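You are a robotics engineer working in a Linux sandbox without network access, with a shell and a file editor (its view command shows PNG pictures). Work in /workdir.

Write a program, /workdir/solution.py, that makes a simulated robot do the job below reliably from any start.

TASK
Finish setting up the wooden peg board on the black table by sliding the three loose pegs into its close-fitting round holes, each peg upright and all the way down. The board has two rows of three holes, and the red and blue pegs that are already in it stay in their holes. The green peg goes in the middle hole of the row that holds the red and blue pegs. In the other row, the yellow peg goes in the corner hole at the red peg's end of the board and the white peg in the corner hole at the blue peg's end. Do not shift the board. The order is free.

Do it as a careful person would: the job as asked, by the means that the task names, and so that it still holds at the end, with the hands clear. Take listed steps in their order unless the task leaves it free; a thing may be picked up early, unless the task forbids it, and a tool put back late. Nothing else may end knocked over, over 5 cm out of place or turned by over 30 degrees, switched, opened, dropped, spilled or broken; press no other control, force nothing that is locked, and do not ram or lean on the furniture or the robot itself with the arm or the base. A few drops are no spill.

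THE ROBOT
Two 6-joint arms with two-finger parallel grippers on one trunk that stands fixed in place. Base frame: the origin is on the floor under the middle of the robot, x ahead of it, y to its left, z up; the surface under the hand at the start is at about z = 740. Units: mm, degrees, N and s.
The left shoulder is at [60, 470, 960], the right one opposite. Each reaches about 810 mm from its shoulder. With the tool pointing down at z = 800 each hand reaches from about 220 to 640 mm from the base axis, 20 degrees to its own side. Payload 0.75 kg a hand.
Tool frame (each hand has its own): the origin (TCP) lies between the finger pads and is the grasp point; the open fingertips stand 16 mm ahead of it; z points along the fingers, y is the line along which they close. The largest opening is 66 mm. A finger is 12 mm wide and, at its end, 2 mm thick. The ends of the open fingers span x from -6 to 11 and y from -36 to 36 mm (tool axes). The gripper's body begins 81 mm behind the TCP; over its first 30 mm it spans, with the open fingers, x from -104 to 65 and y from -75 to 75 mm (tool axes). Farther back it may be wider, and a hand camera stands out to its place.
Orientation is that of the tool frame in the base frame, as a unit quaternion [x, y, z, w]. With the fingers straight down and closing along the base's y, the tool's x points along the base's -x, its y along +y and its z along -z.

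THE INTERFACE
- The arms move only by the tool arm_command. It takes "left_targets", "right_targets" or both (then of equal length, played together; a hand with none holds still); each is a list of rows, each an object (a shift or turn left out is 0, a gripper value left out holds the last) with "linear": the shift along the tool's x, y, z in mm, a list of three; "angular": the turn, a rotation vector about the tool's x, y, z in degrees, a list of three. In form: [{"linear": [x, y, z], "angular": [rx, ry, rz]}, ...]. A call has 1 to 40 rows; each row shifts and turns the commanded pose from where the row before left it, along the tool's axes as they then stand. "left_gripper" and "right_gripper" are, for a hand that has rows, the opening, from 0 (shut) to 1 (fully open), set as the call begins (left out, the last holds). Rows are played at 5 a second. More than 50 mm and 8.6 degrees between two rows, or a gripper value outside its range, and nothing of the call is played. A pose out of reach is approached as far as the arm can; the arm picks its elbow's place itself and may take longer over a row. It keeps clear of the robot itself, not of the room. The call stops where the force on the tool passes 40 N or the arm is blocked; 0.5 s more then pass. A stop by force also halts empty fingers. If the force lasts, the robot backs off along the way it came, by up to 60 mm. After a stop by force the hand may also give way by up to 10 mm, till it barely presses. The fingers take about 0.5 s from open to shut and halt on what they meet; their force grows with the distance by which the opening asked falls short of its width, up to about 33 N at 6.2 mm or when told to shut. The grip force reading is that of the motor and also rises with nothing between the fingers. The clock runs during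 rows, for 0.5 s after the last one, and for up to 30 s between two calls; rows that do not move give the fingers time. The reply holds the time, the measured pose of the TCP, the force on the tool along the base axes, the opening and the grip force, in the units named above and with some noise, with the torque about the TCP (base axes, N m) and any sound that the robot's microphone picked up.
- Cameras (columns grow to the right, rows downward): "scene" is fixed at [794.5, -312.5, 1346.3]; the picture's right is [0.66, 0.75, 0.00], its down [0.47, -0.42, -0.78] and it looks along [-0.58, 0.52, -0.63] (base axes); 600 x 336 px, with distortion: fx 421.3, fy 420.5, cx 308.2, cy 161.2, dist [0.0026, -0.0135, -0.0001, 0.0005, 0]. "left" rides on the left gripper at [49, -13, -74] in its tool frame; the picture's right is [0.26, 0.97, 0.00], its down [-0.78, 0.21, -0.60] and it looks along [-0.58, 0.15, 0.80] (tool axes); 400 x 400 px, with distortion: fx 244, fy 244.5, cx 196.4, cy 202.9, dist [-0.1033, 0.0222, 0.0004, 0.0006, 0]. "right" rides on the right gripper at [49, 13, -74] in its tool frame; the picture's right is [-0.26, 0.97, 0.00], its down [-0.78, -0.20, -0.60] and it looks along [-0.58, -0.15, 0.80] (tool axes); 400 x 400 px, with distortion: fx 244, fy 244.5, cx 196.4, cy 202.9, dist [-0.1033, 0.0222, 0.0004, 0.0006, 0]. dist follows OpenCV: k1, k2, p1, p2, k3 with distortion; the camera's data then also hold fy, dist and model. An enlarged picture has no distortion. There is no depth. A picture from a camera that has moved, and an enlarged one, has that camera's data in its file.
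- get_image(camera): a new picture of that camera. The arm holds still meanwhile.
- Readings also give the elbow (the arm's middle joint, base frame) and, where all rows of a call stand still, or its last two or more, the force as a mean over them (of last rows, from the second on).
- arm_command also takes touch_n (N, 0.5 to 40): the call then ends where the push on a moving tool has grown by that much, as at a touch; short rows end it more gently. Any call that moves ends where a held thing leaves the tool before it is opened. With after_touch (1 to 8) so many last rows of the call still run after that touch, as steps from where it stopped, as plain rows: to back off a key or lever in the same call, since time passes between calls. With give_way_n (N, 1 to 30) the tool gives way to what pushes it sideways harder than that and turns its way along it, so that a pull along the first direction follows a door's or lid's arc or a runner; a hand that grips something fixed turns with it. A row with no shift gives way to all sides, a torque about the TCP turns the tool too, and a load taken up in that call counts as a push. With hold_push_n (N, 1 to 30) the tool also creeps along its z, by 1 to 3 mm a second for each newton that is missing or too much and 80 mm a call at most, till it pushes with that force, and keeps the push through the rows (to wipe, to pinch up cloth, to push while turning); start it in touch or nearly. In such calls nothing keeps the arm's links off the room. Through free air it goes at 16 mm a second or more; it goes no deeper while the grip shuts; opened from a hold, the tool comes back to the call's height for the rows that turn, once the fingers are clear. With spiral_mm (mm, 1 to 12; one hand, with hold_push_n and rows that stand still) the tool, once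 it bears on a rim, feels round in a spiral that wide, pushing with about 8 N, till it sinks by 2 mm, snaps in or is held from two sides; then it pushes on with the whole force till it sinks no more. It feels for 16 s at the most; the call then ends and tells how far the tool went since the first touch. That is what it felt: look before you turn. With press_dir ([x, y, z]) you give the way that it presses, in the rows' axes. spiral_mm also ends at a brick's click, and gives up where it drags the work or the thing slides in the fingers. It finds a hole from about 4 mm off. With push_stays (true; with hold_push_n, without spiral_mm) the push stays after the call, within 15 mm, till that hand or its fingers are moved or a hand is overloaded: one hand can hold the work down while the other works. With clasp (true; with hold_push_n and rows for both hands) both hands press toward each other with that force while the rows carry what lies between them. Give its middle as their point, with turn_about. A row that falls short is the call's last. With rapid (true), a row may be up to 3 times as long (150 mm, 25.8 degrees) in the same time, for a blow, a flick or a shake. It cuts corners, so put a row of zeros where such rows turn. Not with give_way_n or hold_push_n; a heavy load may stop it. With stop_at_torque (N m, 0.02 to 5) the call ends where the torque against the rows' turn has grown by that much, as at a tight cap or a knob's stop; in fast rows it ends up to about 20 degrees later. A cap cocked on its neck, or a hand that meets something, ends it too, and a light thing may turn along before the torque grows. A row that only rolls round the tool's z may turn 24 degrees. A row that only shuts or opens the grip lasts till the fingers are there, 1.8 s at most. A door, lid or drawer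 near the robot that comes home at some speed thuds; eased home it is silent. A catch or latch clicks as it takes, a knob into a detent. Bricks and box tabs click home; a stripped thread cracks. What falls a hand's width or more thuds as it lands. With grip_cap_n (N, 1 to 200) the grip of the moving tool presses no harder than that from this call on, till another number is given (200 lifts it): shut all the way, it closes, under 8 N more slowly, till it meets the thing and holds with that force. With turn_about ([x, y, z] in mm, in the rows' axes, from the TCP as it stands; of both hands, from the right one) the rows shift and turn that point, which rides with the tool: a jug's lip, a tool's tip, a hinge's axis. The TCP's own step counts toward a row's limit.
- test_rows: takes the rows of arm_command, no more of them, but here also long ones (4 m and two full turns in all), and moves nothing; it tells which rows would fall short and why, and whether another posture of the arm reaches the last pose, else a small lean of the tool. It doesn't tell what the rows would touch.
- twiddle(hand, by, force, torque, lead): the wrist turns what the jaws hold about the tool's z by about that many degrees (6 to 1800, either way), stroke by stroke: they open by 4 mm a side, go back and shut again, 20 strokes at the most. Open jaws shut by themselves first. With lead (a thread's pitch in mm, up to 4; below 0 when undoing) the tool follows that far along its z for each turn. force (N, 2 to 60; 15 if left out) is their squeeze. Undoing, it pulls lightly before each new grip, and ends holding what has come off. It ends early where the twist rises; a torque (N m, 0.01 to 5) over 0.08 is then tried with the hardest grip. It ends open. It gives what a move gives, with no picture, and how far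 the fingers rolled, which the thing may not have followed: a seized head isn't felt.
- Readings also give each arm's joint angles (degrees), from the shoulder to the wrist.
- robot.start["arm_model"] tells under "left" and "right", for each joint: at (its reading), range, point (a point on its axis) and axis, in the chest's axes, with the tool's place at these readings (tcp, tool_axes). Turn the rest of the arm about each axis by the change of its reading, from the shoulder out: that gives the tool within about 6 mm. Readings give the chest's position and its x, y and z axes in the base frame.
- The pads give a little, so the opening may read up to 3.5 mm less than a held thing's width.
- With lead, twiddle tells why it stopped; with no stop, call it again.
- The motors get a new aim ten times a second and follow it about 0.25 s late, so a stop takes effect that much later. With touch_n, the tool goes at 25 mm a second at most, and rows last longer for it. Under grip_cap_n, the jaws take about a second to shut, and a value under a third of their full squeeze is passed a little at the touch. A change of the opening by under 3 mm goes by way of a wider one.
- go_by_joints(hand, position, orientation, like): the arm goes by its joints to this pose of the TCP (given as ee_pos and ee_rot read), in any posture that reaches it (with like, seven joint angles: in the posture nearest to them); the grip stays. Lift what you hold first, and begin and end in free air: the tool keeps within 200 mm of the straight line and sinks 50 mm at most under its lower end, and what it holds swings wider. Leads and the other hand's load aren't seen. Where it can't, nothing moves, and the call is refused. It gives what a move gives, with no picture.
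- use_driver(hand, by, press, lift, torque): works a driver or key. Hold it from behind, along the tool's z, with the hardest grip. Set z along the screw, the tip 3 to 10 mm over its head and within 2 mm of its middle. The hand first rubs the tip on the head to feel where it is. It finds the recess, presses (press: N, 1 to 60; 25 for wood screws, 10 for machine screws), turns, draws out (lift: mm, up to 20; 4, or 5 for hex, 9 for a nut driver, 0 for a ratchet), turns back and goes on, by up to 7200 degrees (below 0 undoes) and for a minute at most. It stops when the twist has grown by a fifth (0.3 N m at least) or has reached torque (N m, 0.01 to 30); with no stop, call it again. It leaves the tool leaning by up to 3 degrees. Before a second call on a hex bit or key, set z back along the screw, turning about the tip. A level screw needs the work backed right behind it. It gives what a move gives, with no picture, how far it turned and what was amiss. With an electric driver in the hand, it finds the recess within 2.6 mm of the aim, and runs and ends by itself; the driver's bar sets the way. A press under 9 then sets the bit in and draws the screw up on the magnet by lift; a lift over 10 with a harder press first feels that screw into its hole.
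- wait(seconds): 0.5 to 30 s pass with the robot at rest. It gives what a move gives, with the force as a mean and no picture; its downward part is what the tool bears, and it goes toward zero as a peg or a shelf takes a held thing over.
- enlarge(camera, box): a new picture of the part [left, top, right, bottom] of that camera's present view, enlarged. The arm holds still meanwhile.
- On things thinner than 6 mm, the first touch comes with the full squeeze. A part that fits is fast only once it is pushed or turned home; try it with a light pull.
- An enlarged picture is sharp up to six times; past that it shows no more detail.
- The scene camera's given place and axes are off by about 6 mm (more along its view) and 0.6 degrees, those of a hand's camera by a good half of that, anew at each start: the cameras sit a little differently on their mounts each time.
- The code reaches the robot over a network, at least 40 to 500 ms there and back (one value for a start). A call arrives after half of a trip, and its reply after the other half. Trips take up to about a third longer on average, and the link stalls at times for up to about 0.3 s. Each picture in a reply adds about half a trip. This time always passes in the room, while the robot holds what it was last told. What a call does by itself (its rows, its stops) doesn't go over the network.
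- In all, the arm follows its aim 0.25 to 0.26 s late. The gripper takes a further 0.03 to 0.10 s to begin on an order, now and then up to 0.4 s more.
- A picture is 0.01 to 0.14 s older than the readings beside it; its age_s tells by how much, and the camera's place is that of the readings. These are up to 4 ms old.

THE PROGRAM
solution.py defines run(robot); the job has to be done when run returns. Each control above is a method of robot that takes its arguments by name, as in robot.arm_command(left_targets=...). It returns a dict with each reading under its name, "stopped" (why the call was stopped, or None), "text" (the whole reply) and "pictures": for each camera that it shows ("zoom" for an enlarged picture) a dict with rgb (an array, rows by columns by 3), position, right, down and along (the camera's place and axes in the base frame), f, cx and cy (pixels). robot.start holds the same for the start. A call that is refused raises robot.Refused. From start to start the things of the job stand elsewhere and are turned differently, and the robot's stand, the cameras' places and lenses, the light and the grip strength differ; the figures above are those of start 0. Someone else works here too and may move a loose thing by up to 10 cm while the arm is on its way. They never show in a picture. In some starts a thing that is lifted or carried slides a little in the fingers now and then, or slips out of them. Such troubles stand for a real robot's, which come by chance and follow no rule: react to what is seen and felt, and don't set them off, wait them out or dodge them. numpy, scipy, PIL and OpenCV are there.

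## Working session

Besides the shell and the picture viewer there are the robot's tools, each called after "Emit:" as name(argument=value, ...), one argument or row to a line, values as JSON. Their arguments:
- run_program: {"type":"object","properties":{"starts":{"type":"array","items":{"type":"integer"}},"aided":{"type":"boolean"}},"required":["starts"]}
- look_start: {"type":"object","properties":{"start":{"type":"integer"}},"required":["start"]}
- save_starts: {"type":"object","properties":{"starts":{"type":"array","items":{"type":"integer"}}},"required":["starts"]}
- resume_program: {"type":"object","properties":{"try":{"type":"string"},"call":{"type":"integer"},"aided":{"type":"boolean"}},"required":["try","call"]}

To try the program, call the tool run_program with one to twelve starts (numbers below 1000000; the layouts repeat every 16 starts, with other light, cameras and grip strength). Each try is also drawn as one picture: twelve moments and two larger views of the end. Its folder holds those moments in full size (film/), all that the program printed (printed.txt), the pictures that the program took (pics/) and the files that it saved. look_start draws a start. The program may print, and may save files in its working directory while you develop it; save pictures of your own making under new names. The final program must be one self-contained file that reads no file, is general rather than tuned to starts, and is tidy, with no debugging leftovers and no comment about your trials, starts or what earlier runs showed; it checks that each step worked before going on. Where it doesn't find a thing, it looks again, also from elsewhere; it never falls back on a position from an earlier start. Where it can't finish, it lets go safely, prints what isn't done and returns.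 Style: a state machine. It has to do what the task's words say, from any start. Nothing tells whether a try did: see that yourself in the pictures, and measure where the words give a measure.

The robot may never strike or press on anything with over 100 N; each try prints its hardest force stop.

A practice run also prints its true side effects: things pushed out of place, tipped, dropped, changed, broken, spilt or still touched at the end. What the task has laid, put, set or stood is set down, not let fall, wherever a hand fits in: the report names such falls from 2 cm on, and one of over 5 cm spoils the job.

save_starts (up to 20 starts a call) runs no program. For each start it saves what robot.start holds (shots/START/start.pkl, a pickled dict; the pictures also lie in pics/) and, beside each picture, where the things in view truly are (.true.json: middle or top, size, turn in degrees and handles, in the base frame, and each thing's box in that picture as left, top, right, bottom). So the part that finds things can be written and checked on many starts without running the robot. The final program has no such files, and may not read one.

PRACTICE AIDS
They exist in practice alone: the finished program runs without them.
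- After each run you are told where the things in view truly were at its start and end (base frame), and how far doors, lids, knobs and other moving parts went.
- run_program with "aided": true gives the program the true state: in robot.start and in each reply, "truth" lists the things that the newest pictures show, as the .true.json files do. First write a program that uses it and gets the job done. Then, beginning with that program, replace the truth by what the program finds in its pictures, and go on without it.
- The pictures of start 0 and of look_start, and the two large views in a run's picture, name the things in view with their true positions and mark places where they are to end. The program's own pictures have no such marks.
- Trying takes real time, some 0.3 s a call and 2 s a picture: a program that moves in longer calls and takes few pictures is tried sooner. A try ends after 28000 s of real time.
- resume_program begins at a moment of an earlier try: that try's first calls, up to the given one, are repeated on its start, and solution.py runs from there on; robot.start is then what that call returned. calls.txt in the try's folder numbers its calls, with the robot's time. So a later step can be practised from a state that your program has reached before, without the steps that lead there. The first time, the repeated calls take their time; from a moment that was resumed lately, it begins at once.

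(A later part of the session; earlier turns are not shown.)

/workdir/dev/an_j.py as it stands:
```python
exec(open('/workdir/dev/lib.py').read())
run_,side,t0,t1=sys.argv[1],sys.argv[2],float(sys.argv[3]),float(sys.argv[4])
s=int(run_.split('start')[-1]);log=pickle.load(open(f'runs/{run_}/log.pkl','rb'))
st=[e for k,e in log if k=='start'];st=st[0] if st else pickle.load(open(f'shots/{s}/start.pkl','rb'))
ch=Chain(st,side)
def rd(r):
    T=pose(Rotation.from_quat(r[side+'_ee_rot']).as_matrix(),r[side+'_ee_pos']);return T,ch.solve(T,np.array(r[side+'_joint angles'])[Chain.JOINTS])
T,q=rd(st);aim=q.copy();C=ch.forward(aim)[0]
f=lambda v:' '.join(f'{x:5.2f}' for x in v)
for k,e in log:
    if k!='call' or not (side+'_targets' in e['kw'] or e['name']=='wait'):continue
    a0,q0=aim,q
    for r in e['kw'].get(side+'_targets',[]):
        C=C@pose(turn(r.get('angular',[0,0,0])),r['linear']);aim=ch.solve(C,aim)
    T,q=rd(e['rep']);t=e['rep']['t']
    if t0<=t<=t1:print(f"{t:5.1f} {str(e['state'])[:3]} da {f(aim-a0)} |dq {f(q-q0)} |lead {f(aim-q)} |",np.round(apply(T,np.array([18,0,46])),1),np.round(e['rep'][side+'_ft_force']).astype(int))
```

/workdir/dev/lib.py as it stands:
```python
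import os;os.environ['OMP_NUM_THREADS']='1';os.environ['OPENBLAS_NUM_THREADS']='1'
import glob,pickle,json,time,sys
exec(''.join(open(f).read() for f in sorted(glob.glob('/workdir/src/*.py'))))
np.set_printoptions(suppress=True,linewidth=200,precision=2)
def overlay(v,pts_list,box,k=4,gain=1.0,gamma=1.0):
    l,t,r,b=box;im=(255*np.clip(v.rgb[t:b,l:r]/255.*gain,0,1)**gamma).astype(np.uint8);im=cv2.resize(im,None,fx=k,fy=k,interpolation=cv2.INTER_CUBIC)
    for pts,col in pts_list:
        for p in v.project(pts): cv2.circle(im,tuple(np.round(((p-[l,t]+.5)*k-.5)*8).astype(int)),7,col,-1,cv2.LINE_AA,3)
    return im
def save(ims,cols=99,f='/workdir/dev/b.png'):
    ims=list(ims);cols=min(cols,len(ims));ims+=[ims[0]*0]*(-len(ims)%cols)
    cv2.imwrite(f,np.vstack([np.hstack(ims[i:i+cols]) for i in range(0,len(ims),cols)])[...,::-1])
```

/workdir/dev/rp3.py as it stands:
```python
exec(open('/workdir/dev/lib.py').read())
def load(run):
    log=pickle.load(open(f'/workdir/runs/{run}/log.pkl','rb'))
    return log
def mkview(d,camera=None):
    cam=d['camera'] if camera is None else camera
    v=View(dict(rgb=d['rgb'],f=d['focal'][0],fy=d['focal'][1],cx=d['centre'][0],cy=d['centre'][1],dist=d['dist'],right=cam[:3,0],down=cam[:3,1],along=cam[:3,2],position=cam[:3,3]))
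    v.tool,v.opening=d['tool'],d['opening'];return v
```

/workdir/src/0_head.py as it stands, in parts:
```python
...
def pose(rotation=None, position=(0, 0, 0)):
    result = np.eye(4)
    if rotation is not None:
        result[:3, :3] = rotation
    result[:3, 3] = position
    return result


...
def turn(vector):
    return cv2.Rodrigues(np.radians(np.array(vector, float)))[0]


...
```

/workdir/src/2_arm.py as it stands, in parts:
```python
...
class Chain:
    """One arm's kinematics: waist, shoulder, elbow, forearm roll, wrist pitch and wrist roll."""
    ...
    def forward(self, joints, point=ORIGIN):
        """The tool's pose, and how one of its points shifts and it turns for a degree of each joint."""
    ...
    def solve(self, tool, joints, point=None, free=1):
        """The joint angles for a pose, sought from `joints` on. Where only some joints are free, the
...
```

```bash
cd /workdir; python3 dev/an_j.py 009_start3 right 0 135; python3 - <<'E'
exec(open('/workdir/dev/rp3.py').read())
log=load('009_start3')
st=[e for k,e in log if k=='start'][0]
print(st['arm_model']['right'])
for k,e in log:
    if k=='call' and 'right_targets' in e['kw'] and 60<e['rep']['t']<100: print(round(e['rep']['t'],1),e['rep']['right_joint angles'],e['rep']['right_ee_pos'],e['rep']['right_ft_force'],e['rep']['right_ft_torque'])
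for k,e in log:
    if k=='call' and 'right_targets' in e['kw'] and 80<e['rep']['t']<83: print(e['rep']['text'])
E
```

```text
 11.1 sur da -56.92 -36.00 56.89 -0.08 -21.75 -56.78 |dq -57.56 -35.29 56.94  0.97 -21.68 -57.70 |lead  0.64 -0.70 -0.05 -1.06 -0.07  0.92 | [ 311.2 -449.7  951.8] [ 5  1 -6]
 18.7 ins da 64.01 51.15 -56.95 -0.01 -4.14 -4.06 |dq 64.75 51.27 -56.87 -1.14 -4.01 -3.17 |lead -0.10 -0.83 -0.13  0.08 -0.20  0.04 | [263.1  34.6 881.9] [ 7 16  2]
 22.5 app da -0.00  0.00 -0.00 -0.00  0.00 -0.00 |dq -0.00 -0.19  0.75 -0.33 -0.63  0.01 |lead -0.10 -0.63 -0.88  0.41  0.43  0.03 | [264.1  33.4 879.8] [ 8 21  2]
 25.7 app da -23.54 -13.75 31.06  1.98 -22.63  3.53 |dq -23.79 -14.20 29.96  2.79 -22.11  3.55 |lead  0.15 -0.18  0.21 -0.40 -0.09  0.01 | [ 404.  -120.9  853.6] [1 1 0]
 28.6 app da -0.56  7.93 -0.19  0.51 -7.91 -1.22 |dq -0.48  8.49 -0.14  0.76 -7.73 -1.58 |lead  0.08 -0.74  0.16 -0.66 -0.27  0.37 | [ 415.5 -114.1  787. ] [ 7  6 -4]
 31.4 app da -0.10  7.57 -2.94 -0.05 -4.68 -0.36 |dq -0.09  7.67 -3.00  0.09 -4.56 -0.71 |lead  0.07 -0.84  0.23 -0.80 -0.39  0.72 | [ 427.  -105.3  737.6] [ 2  2 -3]
 33.4 gra da -0.10  0.58 -0.17  0.63 -0.66 -0.42 |dq  0.07 -0.01  0.07 -0.11 -1.05  0.45 |lead -0.09 -0.25 -0.02 -0.06  0.00 -0.15 | [ 429.7 -102.3  738.2] [-1  0  0]
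 36.2 gra da -0.00 -0.10  0.00 -0.13  0.52 -0.08 |dq -0.14  0.02 -0.11  0.50  1.02 -0.91 |lead  0.05 -0.37  0.10 -0.69 -0.50  0.68 | [ 427.1 -104.7  737.8] [-8 -7 -2]
 37.8 gra da -1.00  0.00  0.00  4.28 -0.11 -4.27 |dq -0.99 -0.01  0.03  3.90 -0.36 -3.73 |lead  0.04 -0.36  0.06 -0.31 -0.25  0.13 | [ 428.1 -102.5  738.8] [9 8 0]
 39.6 gra da  0.34 -0.00 -0.00 -1.36 -0.10  1.59 |dq  0.32 -0.06  0.13 -1.11 -0.50  1.08 |lead  0.06 -0.30 -0.07 -0.56  0.16  0.64 | [ 428.9 -101.8  738.8] [ 4  4 -2]
 41.2 gra da  0.14 -0.00 -0.00  0.29  0.23 -0.36 |dq  0.12  0.02 -0.13 -0.09  0.83  0.27 |lead  0.07 -0.33  0.07 -0.18 -0.43  0.01 | [ 426.2 -102.7  738.6] [-4 -6 -2]
 42.8 gra da  0.28 -0.00 -0.00 -0.95  0.06  1.09 |dq  0.21 -0.03  0.08 -0.41 -0.35  0.37 |lead  0.15 -0.29 -0.02 -0.73 -0.03  0.72 | [ 426.3 -101.6  738.6] [ 5  5 -1]
 45.6 gra da  0.47 -0.00 -0.00 -1.91  0.06  0.86 |dq  0.58  0.06 -0.13 -1.71  0.20  0.70 |lead  0.03 -0.35  0.11 -0.93 -0.17  0.89 | [ 425.5 -101.6  738.3] [1 0 0]
 48.4 gra da  0.60 -0.00 -0.00 -2.22 -0.20  0.80 |dq  0.64 -0.03  0.10 -2.75 -0.28  1.58 |lead -0.00 -0.32  0.01 -0.39 -0.09  0.11 | [ 426.9 -102.7  738. ] [ 2  1 -1]
 50.0 gra da -0.00  0.00 -0.00  0.00  0.00 -0.00 |dq -0.04 -0.04  0.11  0.19 -0.11 -0.17 |lead  0.03 -0.28 -0.10 -0.58  0.03  0.28 | [ 426.6 -102.7  737.9] [ 4  4 -1]
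 53.0 lif da  0.60 -5.20  0.11 -0.49  4.34  1.30 |dq  0.45 -5.07  0.07 -0.37  4.36  0.86 |lead  0.18 -0.41 -0.06 -0.71  0.00  0.73 | [ 423.3 -100.9  779.7] [ 5  7 -1]
 56.7 car da  9.51  4.75 -8.65  0.33  4.54 -1.27 |dq  9.52  5.04 -8.61 -0.32  4.71 -0.89 |lead  0.17 -0.70 -0.11 -0.06 -0.17  0.35 | [371.5 -27.8 775.3] [-3 -4 -2]
 60.3 car da  6.69  6.58 -12.55  0.84  6.58 -2.67 |dq  6.78  6.31 -12.04  0.82  6.40 -2.49 |lead  0.07 -0.43 -0.62 -0.04  0.01  0.16 | [329.7  33.9 775.3] [-6 -9 -4]
 62.9 car da  0.05  2.10 -4.17  0.02  2.90 -0.62 |dq -0.13  2.36 -4.60  0.13  3.04 -0.83 |lead  0.26 -0.69 -0.18 -0.15 -0.14  0.37 | [334.2  40.4 775.2] [ -6 -11  -4]
 65.8 car da  3.42  0.86 -1.79  1.11  0.88 -0.91 |dq  3.61  0.81 -1.37  0.96  0.74 -0.80 |lead  0.06 -0.64 -0.60  0.00  0.01  0.26 | [299.5  60.5 774.3] [-3 -6 -3]
 68.2 ali da  0.11 -0.11  2.58 -0.35 -2.56  0.47 |dq  0.04 -0.16  1.83 -0.50 -2.37  0.61 |lead  0.13 -0.59  0.15  0.16 -0.18  0.13 | [300.6  59.3 767.2] [ 7 14  0]
 71.0 ali da  0.52  0.31 -0.14 -0.97 -0.05  0.85 |dq  0.52  0.04 -0.22 -0.97  0.16  0.99 |lead  0.13 -0.32  0.22  0.15 -0.39 -0.01 | [298.9  60.5 767.8] [ -8 -19  -1]
 73.8 ali da  0.50 -0.00 -0.20 -1.24 -0.06  1.00 |dq  0.57 -0.04  0.01 -1.19 -0.51  0.81 |lead  0.06 -0.27  0.02  0.10  0.06  0.18 | [298.3  63.2 768.6] [-1  0 -1]
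 75.3 ali da -0.95 -0.36  0.33  3.04 -0.11 -2.23 |dq -0.93 -0.34  0.66  2.77  0.04 -1.86 |lead  0.04 -0.29 -0.31  0.37 -0.09 -0.20 | [297.1  60.6 768.5] [ -6 -16  -2]
 78.1 ali da  0.49  0.06  0.17 -1.69 -0.34  0.69 |dq  0.49 -0.02 -0.02 -1.51 -0.18  0.55 |lead  0.04 -0.21 -0.12  0.19 -0.25 -0.05 | [297.8  61.2 768.8] [ -6 -13  -2]
 80.9 ali da  0.50 -0.00 -0.00 -1.43 -0.10  0.60 |dq  0.53  0.10 -0.07 -1.38 -0.20  0.78 |lead  0.02 -0.31 -0.06  0.13 -0.16 -0.23 | [297.6  62.2 768.3] [ -5 -10   0]
 82.5 ali da -1.80  0.00  0.10  5.38 -0.03 -3.69 |dq -1.78  0.07 -0.20  5.26  0.29 -3.87 |lead  0.00 -0.38  0.24  0.25 -0.47 -0.04 | [297.8  62.5 769.1] [ -9 -17   0]
 85.3 ali da  0.60 -0.00 -0.10 -2.28  0.22  1.03 |dq  0.68 -0.07 -0.12 -2.45  0.06  1.26 |lead -0.08 -0.31  0.26  0.42 -0.30 -0.27 | [299.5  62.1 770. ] [-1 -2  1]
 88.9 ali da  0.60 -0.00 -0.20 -1.39  0.21  1.10 |dq  0.52  0.04 -0.09 -1.07  0.08  0.88 |lead  0.00 -0.36  0.16  0.09 -0.17 -0.05 | [298.   62.8 769.9] [ 3 11  0]
 91.7 ali da  0.60 -0.00 -0.10 -1.59  0.12  1.20 |dq  0.46 -0.08  0.15 -1.39 -0.25  0.96 |lead  0.15 -0.28 -0.09 -0.10  0.20  0.20 | [298.3  63.1 769.9] [-1 -2 -1]
 93.3 ali da -1.11  0.00  0.05  3.45  0.17 -1.99 |dq -0.98 -0.01 -0.02  3.02  0.64 -1.43 |lead  0.03 -0.27 -0.02  0.32 -0.27 -0.37 | [296.7  61.2 769.9] [ -4 -12  -1]
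 96.2 ali da  0.45 -0.00  0.05 -1.57 -0.41  0.69 |dq  0.42  0.08  0.10 -1.46 -0.40  0.34 |lead  0.05 -0.35 -0.08  0.21 -0.29 -0.02 | [297.9  61.4 768.7] [ -6 -10  -2]
 99.0 ali da  0.50  0.00  0.30 -1.28 -0.20  0.50 |dq  0.41 -0.02  0.24 -1.40 -0.09  0.50 |lead  0.15 -0.33 -0.02  0.33 -0.39 -0.02 | [298.2  60.1 767.5] [ 0 -3  1]
100.6 ali da -1.04 -0.22  0.20  3.20 -0.13 -1.82 |dq -1.01 -0.06  0.08  3.31 -0.42 -1.86 |lead  0.12 -0.49  0.10  0.23 -0.10  0.02 | [297.9  62.2 768.4] [ 2  5 -1]
103.4 ali da  0.44  0.22 -0.00 -1.27 -0.17  0.62 |dq  0.42  0.02  0.12 -1.30 -0.09  0.54 |lead  0.14 -0.29 -0.01  0.27 -0.18  0.10 | [298.   61.5 767.4] [-4 -9  0]
106.2 ali da  0.30  0.00  0.20 -1.15 -0.26  0.30 |dq  0.36  0.02 -0.02 -0.93 -0.13  0.33 |lead  0.08 -0.31  0.20  0.05 -0.32  0.07 | [297.9  62.1 767.2] [2 4 0]
109.9 ali da  0.40 -0.00 -0.00 -1.23 -0.04  0.30 |dq  0.37 -0.09  0.48 -1.27 -0.31  0.32 |lead  0.11 -0.22 -0.28  0.08 -0.04  0.05 | [297.9  60.5 765.7] [1 0 0]
111.7 ali da -3.34  0.00  0.30 10.24  0.04 -7.85 |dq -3.31  0.07  0.14 10.19  0.05 -7.74 |lead  0.08 -0.29 -0.12  0.13 -0.06 -0.05 | [297.6  61.8 766.8] [ -4 -10  -1]
113.5 ali da  2.53 -0.54  0.20 -7.72 -0.18  6.39 |dq  2.55 -0.32 -0.01 -7.91 -0.14  6.42 |lead  0.06 -0.51  0.08  0.31 -0.10 -0.09 | [298.   61.  767.6] [-6 -9 -1]
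116.3 ali da  0.69  0.24 -0.00 -2.11 -0.31  0.91 |dq  0.70  0.04 -0.02 -1.93 -0.35  0.66 |lead  0.05 -0.31  0.10  0.13 -0.06  0.15 | [298.2  62.4 767.4] [5 9 1]
117.9 ali da -2.07  0.00  0.00  6.75  0.31 -4.50 |dq -2.03 -0.06  0.28  6.77  0.29 -4.54 |lead  0.01 -0.26 -0.18  0.11 -0.04  0.19 | [295.4  62.  767.6] [-2 -7 -1]
119.5 ali da  1.11 -0.00 -0.52 -4.68  0.60  3.76 |dq  1.12  0.03 -1.03 -4.57  0.96  3.82 |lead  0.01 -0.29  0.34  0.00 -0.40  0.13 | [299.4  61.4 771.2] [3 8 2]
122.3 ali da  0.62 -0.00 -0.21 -1.86  0.11  0.96 |dq  0.56  0.01  0.29 -2.23 -0.36  1.12 |lead  0.07 -0.30 -0.17  0.37  0.07 -0.03 | [301.2  60.1 769.4] [-2 -5 -2]
123.9 ali da -0.81  0.00  0.30  3.20 -0.18 -1.66 |dq -0.90 -0.08  0.34  3.41 -0.29 -1.97 |lead  0.16 -0.22 -0.21  0.16  0.17  0.28 | [298.6  60.9 769. ] [ 7 13  0]
127.5 ali da  0.51  0.00  0.20 -1.56 -0.37  0.71 |dq  0.55  0.12 -0.48 -1.71  0.40  1.05 |lead  0.12 -0.34  0.47  0.31 -0.61 -0.06 | [299.1  61.4 769.9] [ -4 -11   0]
130.4 ali da  0.50 -0.00 -0.30 -1.28  0.11  0.90 |dq  0.55 -0.01  0.06 -1.15 -0.37  0.78 |lead  0.07 -0.33  0.11  0.18 -0.13  0.05 | [298.1  63.1 769.8] [-3 -6  0]
132.0 ali da -1.15  0.00  0.00  3.45  0.23 -1.91 |dq -1.38  0.02  0.13  3.67  0.08 -2.35 |lead  0.30 -0.35 -0.02 -0.04  0.02  0.49 | [299.1  61.8 769.4] [ 6 10 -1]
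134.8 ali da  0.35  0.00  0.20 -0.76 -0.32  0.41 |dq  0.50 -0.01  0.06 -0.95  0.14  0.88 |lead  0.15 -0.34  0.12  0.16 -0.44  0.02 | [296.9  61.6 768.8] [-2 -4  0]
{'at': [60.92, 20.37, 0.0, 61.03, 0.09, 99.23, 60.77], 'range': [[-175.0, 175.0], [-104.0, 70.0], [0.0, 0.0], [2.0, 178.0], [-175.0, 175.0], [-105.0, 126.0], [-175.0, 175.0]], 'point': [[60.0, -470.0, -48.1], [60.0, -470.0, 0.0], [60.0, -470.0, 0.0], [137.9, -330.0, 260.5], [234.0, -157.1, 290.4], [282.1, -70.7, 305.3], [281.4, -71.7, 200.6]], 'axis': [[0.0, 0.0, 1.0], [-0.8739, 0.4861, 0.0], [0.0, 0.0, 0.0], [-0.8739, 0.4861, 0.0], [0.4806, 0.8641, 0.1495], [-0.874, 0.4859, 0.0016], [-0.0068, -0.0089, -0.9999]], 'slides': [False, False, False, False, False, False, False], 'tcp': [280.8, -72.5, 105.6], 'tool_axes': [[-1.0, -0.002, 0.006], [-0.002, 1.0, -0.0089], [-0.006, -0.0089, -0.9999]]}
60.3 [61.2, 44.3, 0.0, 68.4, 1.9, 53.2, -1.8] [333.5, 38.9, 824.3] [-5.6, -8.7, -4.4] [0.29, -0.23, -0.04]
62.9 [61.1, 46.6, 0.0, 63.7, 2.0, 56.4, -2.6] [338.3, 46.0, 824.1] [-5.6, -10.7, -3.8] [0.32, -0.2, 0.0]
65.8 [64.7, 47.5, 0.0, 62.3, 2.8, 57.2, -3.3] [303.8, 66.2, 823.2] [-2.8, -6.5, -2.9] [-0.17, -0.03, 0.0]
68.2 [64.8, 47.3, 0.0, 64.2, 2.4, 54.8, -2.8] [304.4, 64.6, 816.2] [6.9, 14.0, -0.5] [-0.35, 0.27, -0.01]
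71.0 [65.3, 47.3, 0.0, 64.0, 1.5, 54.8, -1.8] [302.2, 66.1, 816.8] [-8.5, -19.1, -0.6] [0.32, -0.24, 0.01]
73.8 [65.9, 47.3, 0.0, 63.9, 0.2, 54.4, -0.8] [300.7, 68.7, 817.6] [-1.1, 0.1, -1.0] [0.22, -0.16, -0.02]
75.3 [64.9, 47.0, 0.0, 64.5, 3.1, 54.5, -2.9] [301.2, 65.6, 817.5] [-6.5, -15.6, -2.3] [0.35, -0.06, 0.01]
78.1 [65.4, 47.0, 0.0, 64.5, 1.5, 54.3, -2.3] [300.8, 66.5, 817.8] [-6.1, -12.9, -1.7] [0.31, -0.17, -0.01]
80.9 [65.9, 47.0, 0.0, 64.6, 0.1, 53.9, -1.5] [299.7, 67.8, 817.3] [-4.9, -10.1, -0.2] [0.32, -0.24, -0.01]
82.5 [64.2, 47.0, 0.0, 64.5, 5.3, 54.2, -5.3] [303.0, 66.7, 818.1] [-9.3, -16.9, -0.5] [0.31, -0.24, 0.0]
85.3 [64.8, 47.0, 0.0, 64.3, 3.0, 54.3, -4.2] [303.1, 67.0, 819.0] [-1.3, -2.5, 0.6] [-0.1, 0.01, 0.03]
88.9 [65.4, 47.0, 0.0, 64.2, 1.7, 54.4, -3.0] [301.0, 68.0, 818.9] [3.1, 10.6, 0.3] [-0.03, -0.07, 0.0]
91.7 [65.9, 47.0, 0.0, 64.3, 0.3, 54.2, -2.1] [300.4, 68.5, 819.0] [-1.4, -1.7, -1.4] [0.33, -0.21, 0.0]
93.3 [64.8, 47.0, 0.0, 64.2, 3.6, 54.8, -3.8] [301.0, 66.2, 818.9] [-4.3, -11.5, -0.9] [0.16, -0.11, 0.0]
96.2 [65.3, 47.0, 0.0, 64.5, 2.0, 54.4, -3.3] [301.1, 66.7, 817.7] [-6.0, -10.5, -1.8] [0.28, -0.25, -0.01]
99.0 [65.7, 47.0, 0.0, 64.7, 0.6, 54.3, -2.8] [300.5, 65.9, 816.5] [-0.1, -3.4, 1.0] [-0.34, 0.25, 0.01]
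t: 80.9
left_ee_pos: [329.4, 452.1, 1000.3]
left_ee_rot: [0.0, 1.0, -0.006, 0.003]
left_ft_force: [-1.0, 0.3, 0.3]
left_ft_torque: [-0.06, -0.01, 0.01]
left_grip_width: 65.9
left_grasp_force: 0.0
left_joint angles: [3.3, -15.7, 0.0, 118.2, 0.8, 77.2, 3.1]
left_elbow: [37.2, 470.1, 1267.0]
right_ee_pos: [299.7, 67.8, 817.3]
right_ee_rot: [-0.55, 0.826, 0.068, 0.106]
right_ft_force: [-4.9, -10.1, -0.2]
right_ft_torque: [0.32, -0.24, -0.01]
right_grip_width: 17.6
right_grasp_force: 26.0
right_joint angles: [65.9, 47.0, 0.0, 64.6, 0.1, 53.9, -1.5]
right_elbow: [165.5, -232.1, 1118.9]
right joints allow a turn about the tool's z of: [170.0, -170.0]
chest position: [-0.0, 0.0, 960.0]
chest axes: [[1.0, 0.0, 0.0], [0.0, 1.0, 0.0], [0.0, 0.0, 1.0]]
t: 82.5
left_ee_pos: [329.4, 452.1, 1000.3]
left_ee_rot: [0.0, 1.0, -0.006, 0.003]
left_ft_force: [-0.3, 1.2, 0.3]
left_ft_torque: [-0.04, -0.01, 0.02]
left_grip_width: 65.9
left_grasp_force: 0.0
left_joint angles: [3.3, -15.7, 0.0, 118.2, 0.8, 77.2, 3.1]
left_elbow: [37.2, 470.1, 1267.0]
right_ee_pos: [303.0, 66.7, 818.1]
right_ee_rot: [-0.546, 0.827, 0.097, 0.088]
right_ft_force: [-9.3, -16.9, -0.5]
right_ft_torque: [0.31, -0.24, 0.0]
right_grip_width: 17.6
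right_grasp_force: 26.5
right_joint angles: [64.2, 47.0, 0.0, 64.5, 5.3, 54.2, -5.3]
right_elbow: [174.3, -236.6, 1122.2]
right joints allow a turn about the tool's z of: [180.0, -170.0]
chest position: [-0.0, 0.0, 960.0]
chest axes: [[1.0, 0.0, 0.0], [0.0, 1.0, 0.0], [0.0, 0.0, 1.0]]
```

```bash
cd /workdir; cat dev/an_t.py; cat dev/exp4.py | head -80; python3 dev/an_t.py 009_start1 009_start2 009_start3 | head -80
```

```text
exec(open('/workdir/dev/lib.py').read())
D={}
for run_ in sys.argv[1:]:
  for side in ('left','right'):
    s=int(run_.split('start')[-1]);log=pickle.load(open(f'runs/{run_}/log.pkl','rb'))
    st=[e for k,e in log if k=='start'];st=st[0] if st else pickle.load(open(f'shots/{s}/start.pkl','rb'))
    ch=Chain(st,side)
    def rd(r):
        T=pose(Rotation.from_quat(r[side+'_ee_rot']).as_matrix(),r[side+'_ee_pos']);return T,np.array(r[side+'_joint angles'])[Chain.JOINTS]
    T,q=rd(st);aim=q.copy();C=ch.forward(aim)[0];E=[]
    for k,e in log:
        if k!='call' or not (side+'_targets' in e['kw']):continue
        q0=q;A=[aim]
        for r in e['kw'].get(side+'_targets',[]):
            C=C@pose(turn(r.get('angular',[0,0,0])),r['linear']);aim=ch.solve(C,aim);A.append(aim)
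        T,q=rd(e['rep']);E.append(difference(T,ch.forward(q)[0]))
        if e['rep']['stopped']:aim=q.copy();C=T;continue
        if len(A)<5:continue
        v=A[-2]-A[-3]
        for j in range(6):
            if abs(v[j])>.15 and (q-q0)[j]*np.sign(v[j])>1:D.setdefault((j,int(np.sign(v[j]))),[]).append((abs(v[j]),(aim-q)[j]))
    if E:print(side,'model err',np.abs(E).max(0),np.std(E,0))
for k in sorted(D):
    a=np.array(D[k]);print(k,len(a),'lead mean %.2f sd %.2f'%(a[:,1].mean(),a[:,1].std()),' '.join('%.1f:%.2f'%tuple(x) for x in a[a[:,0].argsort()][::max(1,len(a)//10)]))
def _run(robot):
    Arm._read0 = Arm._read
    def rd(self, reply):
        self._read0(reply); self.joints = np.array(reply[f"{self.side}_joint angles"])[Chain.JOINTS]
    Arm._read = rd
    L, A = Arm(robot, "left"), Arm(robot, "right")
    L.travel(pose(tool_rotation(0, 0), [330, 450, 1000]))
    g = np.array([400, 2, 880.]); T = pose(tool_rotation(bearing(g - A.chain.shoulder), 15), g); P = np.array([12.6, 0, 47.6])
    A.travel(shifted(T, 40 * UP)); A.travel(T); A._play([A.joints.copy()])
    u = heading(bearing(g - A.chain.shoulder)); B = np.array([u, np.cross(UP, u), UP])
    rng = np.random.default_rng(1); q0 = A.joints.copy(); W = np.array([0, 0, 0, .7, 1, 0]); ALL = np.array([.8, 2.6, 1.4, .7, 1, 1.4])
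    def err(aim): return B @ (apply(A.reading, P) - apply(A.chain.forward(aim)[0], P))
    dec = np.array([1.5, -1.3, 1.1, -.9, .75, -.6, .5, -.4, .3, -.2, 0])
    V = dict(back2=([1.2, 1.2, .6, 0], W), back1=([1.5, 1.5, 0], W), back5=([1.2, 1.2, .96, .72, .48, .24, 0], W), dec=(dec, W), dec2=(np.repeat([.9, -.7, .55, -.42, .3, -.2, 0], 2), W),
             decall=(dec, ALL), dec2all=(np.repeat([.8, -.65, .52, -.42, .3, -.2, 0], 2), ALL))
    for name, (shape, amp) in V.items():
        E = []
        for i in range(7):
            aim = q0 + rng.uniform(-.5, .5, 6) * (amp > 0) * [.4, .4, .6, 1, 1, 1]
            A._play([aim + s * amp for s in shape]); E.append(err(aim))
        E = np.array(E); print(name, "mean", E.mean(0), "sd", E.std(0).round(2).tolist(), "rad", E[:, 0], "tan", E[:, 1])
    shape0 = np.repeat([.8, -.65, .52, -.42, .3, -.2, 0], 2)
    for name, speed, ff, dith in (("v10", 2, 1, 0), ("v25", 5, 1, 0), ("v10dith", 2, 1, .5), ("v10dithall", 2, 0, -.5)):
        o = []
        for depth in (4, 8, 14, 26):
            A._play([q0 + s * ALL for s in shape0]); p0 = apply(A.reading, P); T0 = A.chain.forward(q0)[0]
            n = max(1, round(depth / speed)); aims = []
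            for k in range(1, n + 1):
                q = A.chain.solve(shifted(T0, -UP * depth * k / n), q0)
                aims.append(q + ff * np.array([0, .8, .2, 0, -.15, 0]) + (k < n) * (-1) ** k * (dith * W if dith > 0 else dith * ALL))
            A._play(aims); o.append((B @ (apply(A.reading, P) - p0)).round(1).tolist())
        print(name, o)
left model err [0.58 0.65 0.81 0.17 0.15 0.16] [0.27 0.29 0.3  0.06 0.06 0.06]
right model err [0.08 0.12 0.39 0.02 0.02 0.04] [0. 0. 0. 0. 0. 0.]
left model err [0.59 0.66 0.55 0.13 0.1  0.15] [0.2  0.27 0.25 0.05 0.05 0.07]
right model err [0.76 0.78 0.83 0.18 0.15 0.15] [0.29 0.23 0.34 0.06 0.06 0.06]
left model err [0.28 0.01 0.41 0.05 0.1  0.02] [0. 0. 0. 0. 0. 0.]
right model err [0.97 0.79 1.02 0.17 0.17 0.15] [0.33 0.23 0.34 0.07 0.06 0.06]
(3, -1) 70 lead mean 0.19 sd 0.19 0.3:0.34 0.3:0.49 0.4:0.09 0.4:0.23 0.4:0.09 0.4:0.23 0.4:0.17 0.4:0.29 0.4:0.22 0.4:0.26
(4, -1) 1 lead mean 0.09 sd 0.00 0.5:0.09
```

```bash
cd /workdir; cat > dev/an_e.py <<'E'
exec(open('/workdir/dev/lib.py').read())
def events(run_,side):
    log=pickle.load(open(f'runs/{run_}/log.pkl','rb'))
    st=[e for k,e in log if k=='start'][0];ch=Chain(st,side)
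    def rd(r):
        T=pose(Rotation.from_quat(r[side+'_ee_rot']).as_matrix(),r[side+'_ee_pos']);return T,np.array(r[side+'_joint angles'])[Chain.JOINTS]
    T,q=rd(st);aim=ch.rest.copy();C=ch.forward(aim)[0];out=[]
    for k,e in log:
        if k!='call' or not (side+'_targets' in e['kw']):continue
        q0=q;A=[aim]
        for r in e['kw'].get(side+'_targets',[]):
            C=C@pose(turn(r.get('angular',[0,0,0])),r['linear']);aim=ch.solve(C,aim);A.append(aim)
        T,q=rd(e['rep'])
        if e['rep']['stopped']:aim=q.copy();C=T;continue
        out.append((e['rep']['t'],e['state'],np.array(A),q0,q,e['rep'][side+'_grip_width']))
    return out
if __name__=='__main__':
  J=int(sys.argv[1])
  for run_ in sys.argv[2:]:
    for side in ('left','right'):
        o={1:[],-1:[]}
        for t,state,A,q0,q,w in events(run_,side):
            if len(A)<5 or np.abs(A[-2]-A[-3]).max()>1e-3:continue
            s=np.sign((A[-2]-A[-1])[J])
            if abs((A[-2]-A[-1])[J])>.1 and (q-q0)[J]*s>.25:o[int(s)].append('%.2f(%s %.0f@%.0f)'%((A[-2]-q)[J],state[:2],(q-q0)[J],q[J]))
        for s in o:
            if len(o[s])>2:print(run_,side,s,' '.join(o[s][:34]))
E
python3 dev/an_e.py 1 009_start1 009_start2 009_start3
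```

```text
009_start1 left 1 0.35(in 30@14) -0.06(ap 23@37) 0.29(ap 6@44) 0.32(ap 6@50) 0.48(al 2@28) 0.65(in 2@30) 1.35(in 1@31) 0.29(ap 22@34) 0.00(ap 7@41) 0.05(ap 6@47) 0.33(al 2@31) 0.40(in 2@32) 1.64(in 1@33) 0.39(al 1@28) 0.38(in 2@30) 1.38(in 1@31) 0.62(ap 10@10) 0.48(ap 9@19) 0.37(ca 5@16) 0.36(al 1@17) 0.37(al 3@18) 0.19(al 3@18) 0.20(in 3@20) 1.15(in 2@21) 0.01(in 2@13) -0.06(in 29@13)
009_start1 left -1 -0.99(su -19@-16) -2.14(gr -0@49) -2.44(li -4@46) -2.09(ca -13@33) -1.99(ca -6@26) -1.81(al -1@28) -2.03(re -9@22) -1.59(in -10@12) -2.33(gr -0@47) -2.44(li -4@42) -2.01(ca -12@30) -2.11(ca -1@29) -2.06(al -1@30) -2.20(li -4@29) -1.99(ca -2@27) -1.96(al -1@28) -2.05(re -9@22) -1.75(in -10@12) -1.29(ap -12@0) -1.53(li -8@11) -1.61(al -1@16) -1.80(li -2@15) -1.71(li -2@15) -1.66(al -1@17) -2.21(re -11@10) -1.80(ap -10@2) -0.64(fi -30@-17)
009_start2 left 1 0.89(in 32@15) 0.72(in 31@15) 0.76(in 31@15) 0.53(in 32@14) 0.80(in 28@11) 0.55(in 29@12) 0.83(in 28@11) 0.76(in 28@11) 1.20(in 28@11) 0.85(in 28@11) 0.64(in 28@11) 0.98(in 28@11) 0.62(in 28@12)
009_start2 left -1 -0.57(su -27@-17) -0.88(in -32@-17) -0.09(in -31@-17) -0.73(in -32@-18) -0.64(in -31@-17) -0.53(su -29@-17) -0.90(su -28@-17) -0.52(su -28@-17) -0.48(su -28@-17) -0.95(su -28@-17) -0.65(su -28@-17) -0.54(su -29@-17) -0.84(su -28@-17) -0.56(fi -29@-17)
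009_start2 right 1 0.58(in 60@44) 1.04(ap 10@36) 0.63(ap 9@45) 0.49(ca 5@46) 0.58(ca 4@50) 1.08(al 1@50) 1.62(in 0@50) 0.57(al 2@50) -0.12(al 2@51) 0.84(in 1@51) -0.54(in 2@50) 0.21(in 1@51) -0.31(in 59@41) -0.19(ap 9@23) 0.20(ap 7@30) -0.25(ca 14@38) -0.46(ca 2@41) -0.23(al 1@42) -0.67(in 3@42) 0.38(in 1@42) -0.91(ap 9@37) -1.02(ap 8@45) -0.85(se 6@44) -0.79(se 1@45) -1.07(in 57@40) -0.62(in 54@37)
009_start2 right -1 -0.89(su -43@-16) -1.19(ap -18@26) -2.21(li -4@41) -1.70(ca -0@49) -2.13(al -0@49) -2.52(li -1@49) -2.87(al -1@51) -2.95(li -1@50) -2.79(al -1@49) -2.67(al -0@48) -3.02(al -0@48) -3.30(re -7@44) -2.92(in -8@36) -2.19(ap -27@14) -2.58(li -5@25) -3.13(li -1@40) -3.30(li -1@41) -3.17(ca -2@39) -3.30(li -0@39) -3.33(re -7@36) -2.65(in -2@34) -2.83(ap -6@28) -3.81(li -2@42) -3.52(pu -4@38) -3.22(pu -0@38) -3.38(re -6@38) -3.04(in -5@34)
009_start3 right 1 0.75(in 51@36) 0.81(ap 8@30) 0.58(ap 8@38) 0.71(ca 5@38) 0.99(ca 6@44) 0.79(ca 2@47) 0.74(ca 1@48) 1.84(in 1@48) 0.62(al 1@46) 0.74(al 1@46) 0.68(al 1@45) 1.51(in 1@45) 0.65(al 1@43) 1.15(in 2@45) 0.37(al 1@41) 1.05(in 1@43) -0.32(se 8@35) -0.18(se 1@34) -0.17(se 1@34) -0.07(se 1@35) 0.60(in 15@38) 0.60(in 54@36) -0.11(in 55@37) 0.45(in 55@36) 0.15(in 55@37) 0.52(in 55@36) 0.49(in 54@36) 0.42(in 55@36) 0.53(in 55@36)
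009_start3 right -1 -1.62(ap -14@22) -1.85(li -5@33) -1.81(al -0@47) -1.99(al -0@47) -1.81(li -2@46) -1.65(ca -0@45) -1.74(al -1@46) -1.35(al -1@45) -1.45(al -1@44) -1.72(al -0@44) -2.20(li -2@44) -1.89(ca -2@42) -1.70(al -1@42) -2.60(li -1@44) -2.63(ca -4@40) -2.54(li -2@41) -2.61(pu -6@35) -1.78(pu -8@27) -2.68(se -2@33) -2.13(re -13@22)
```

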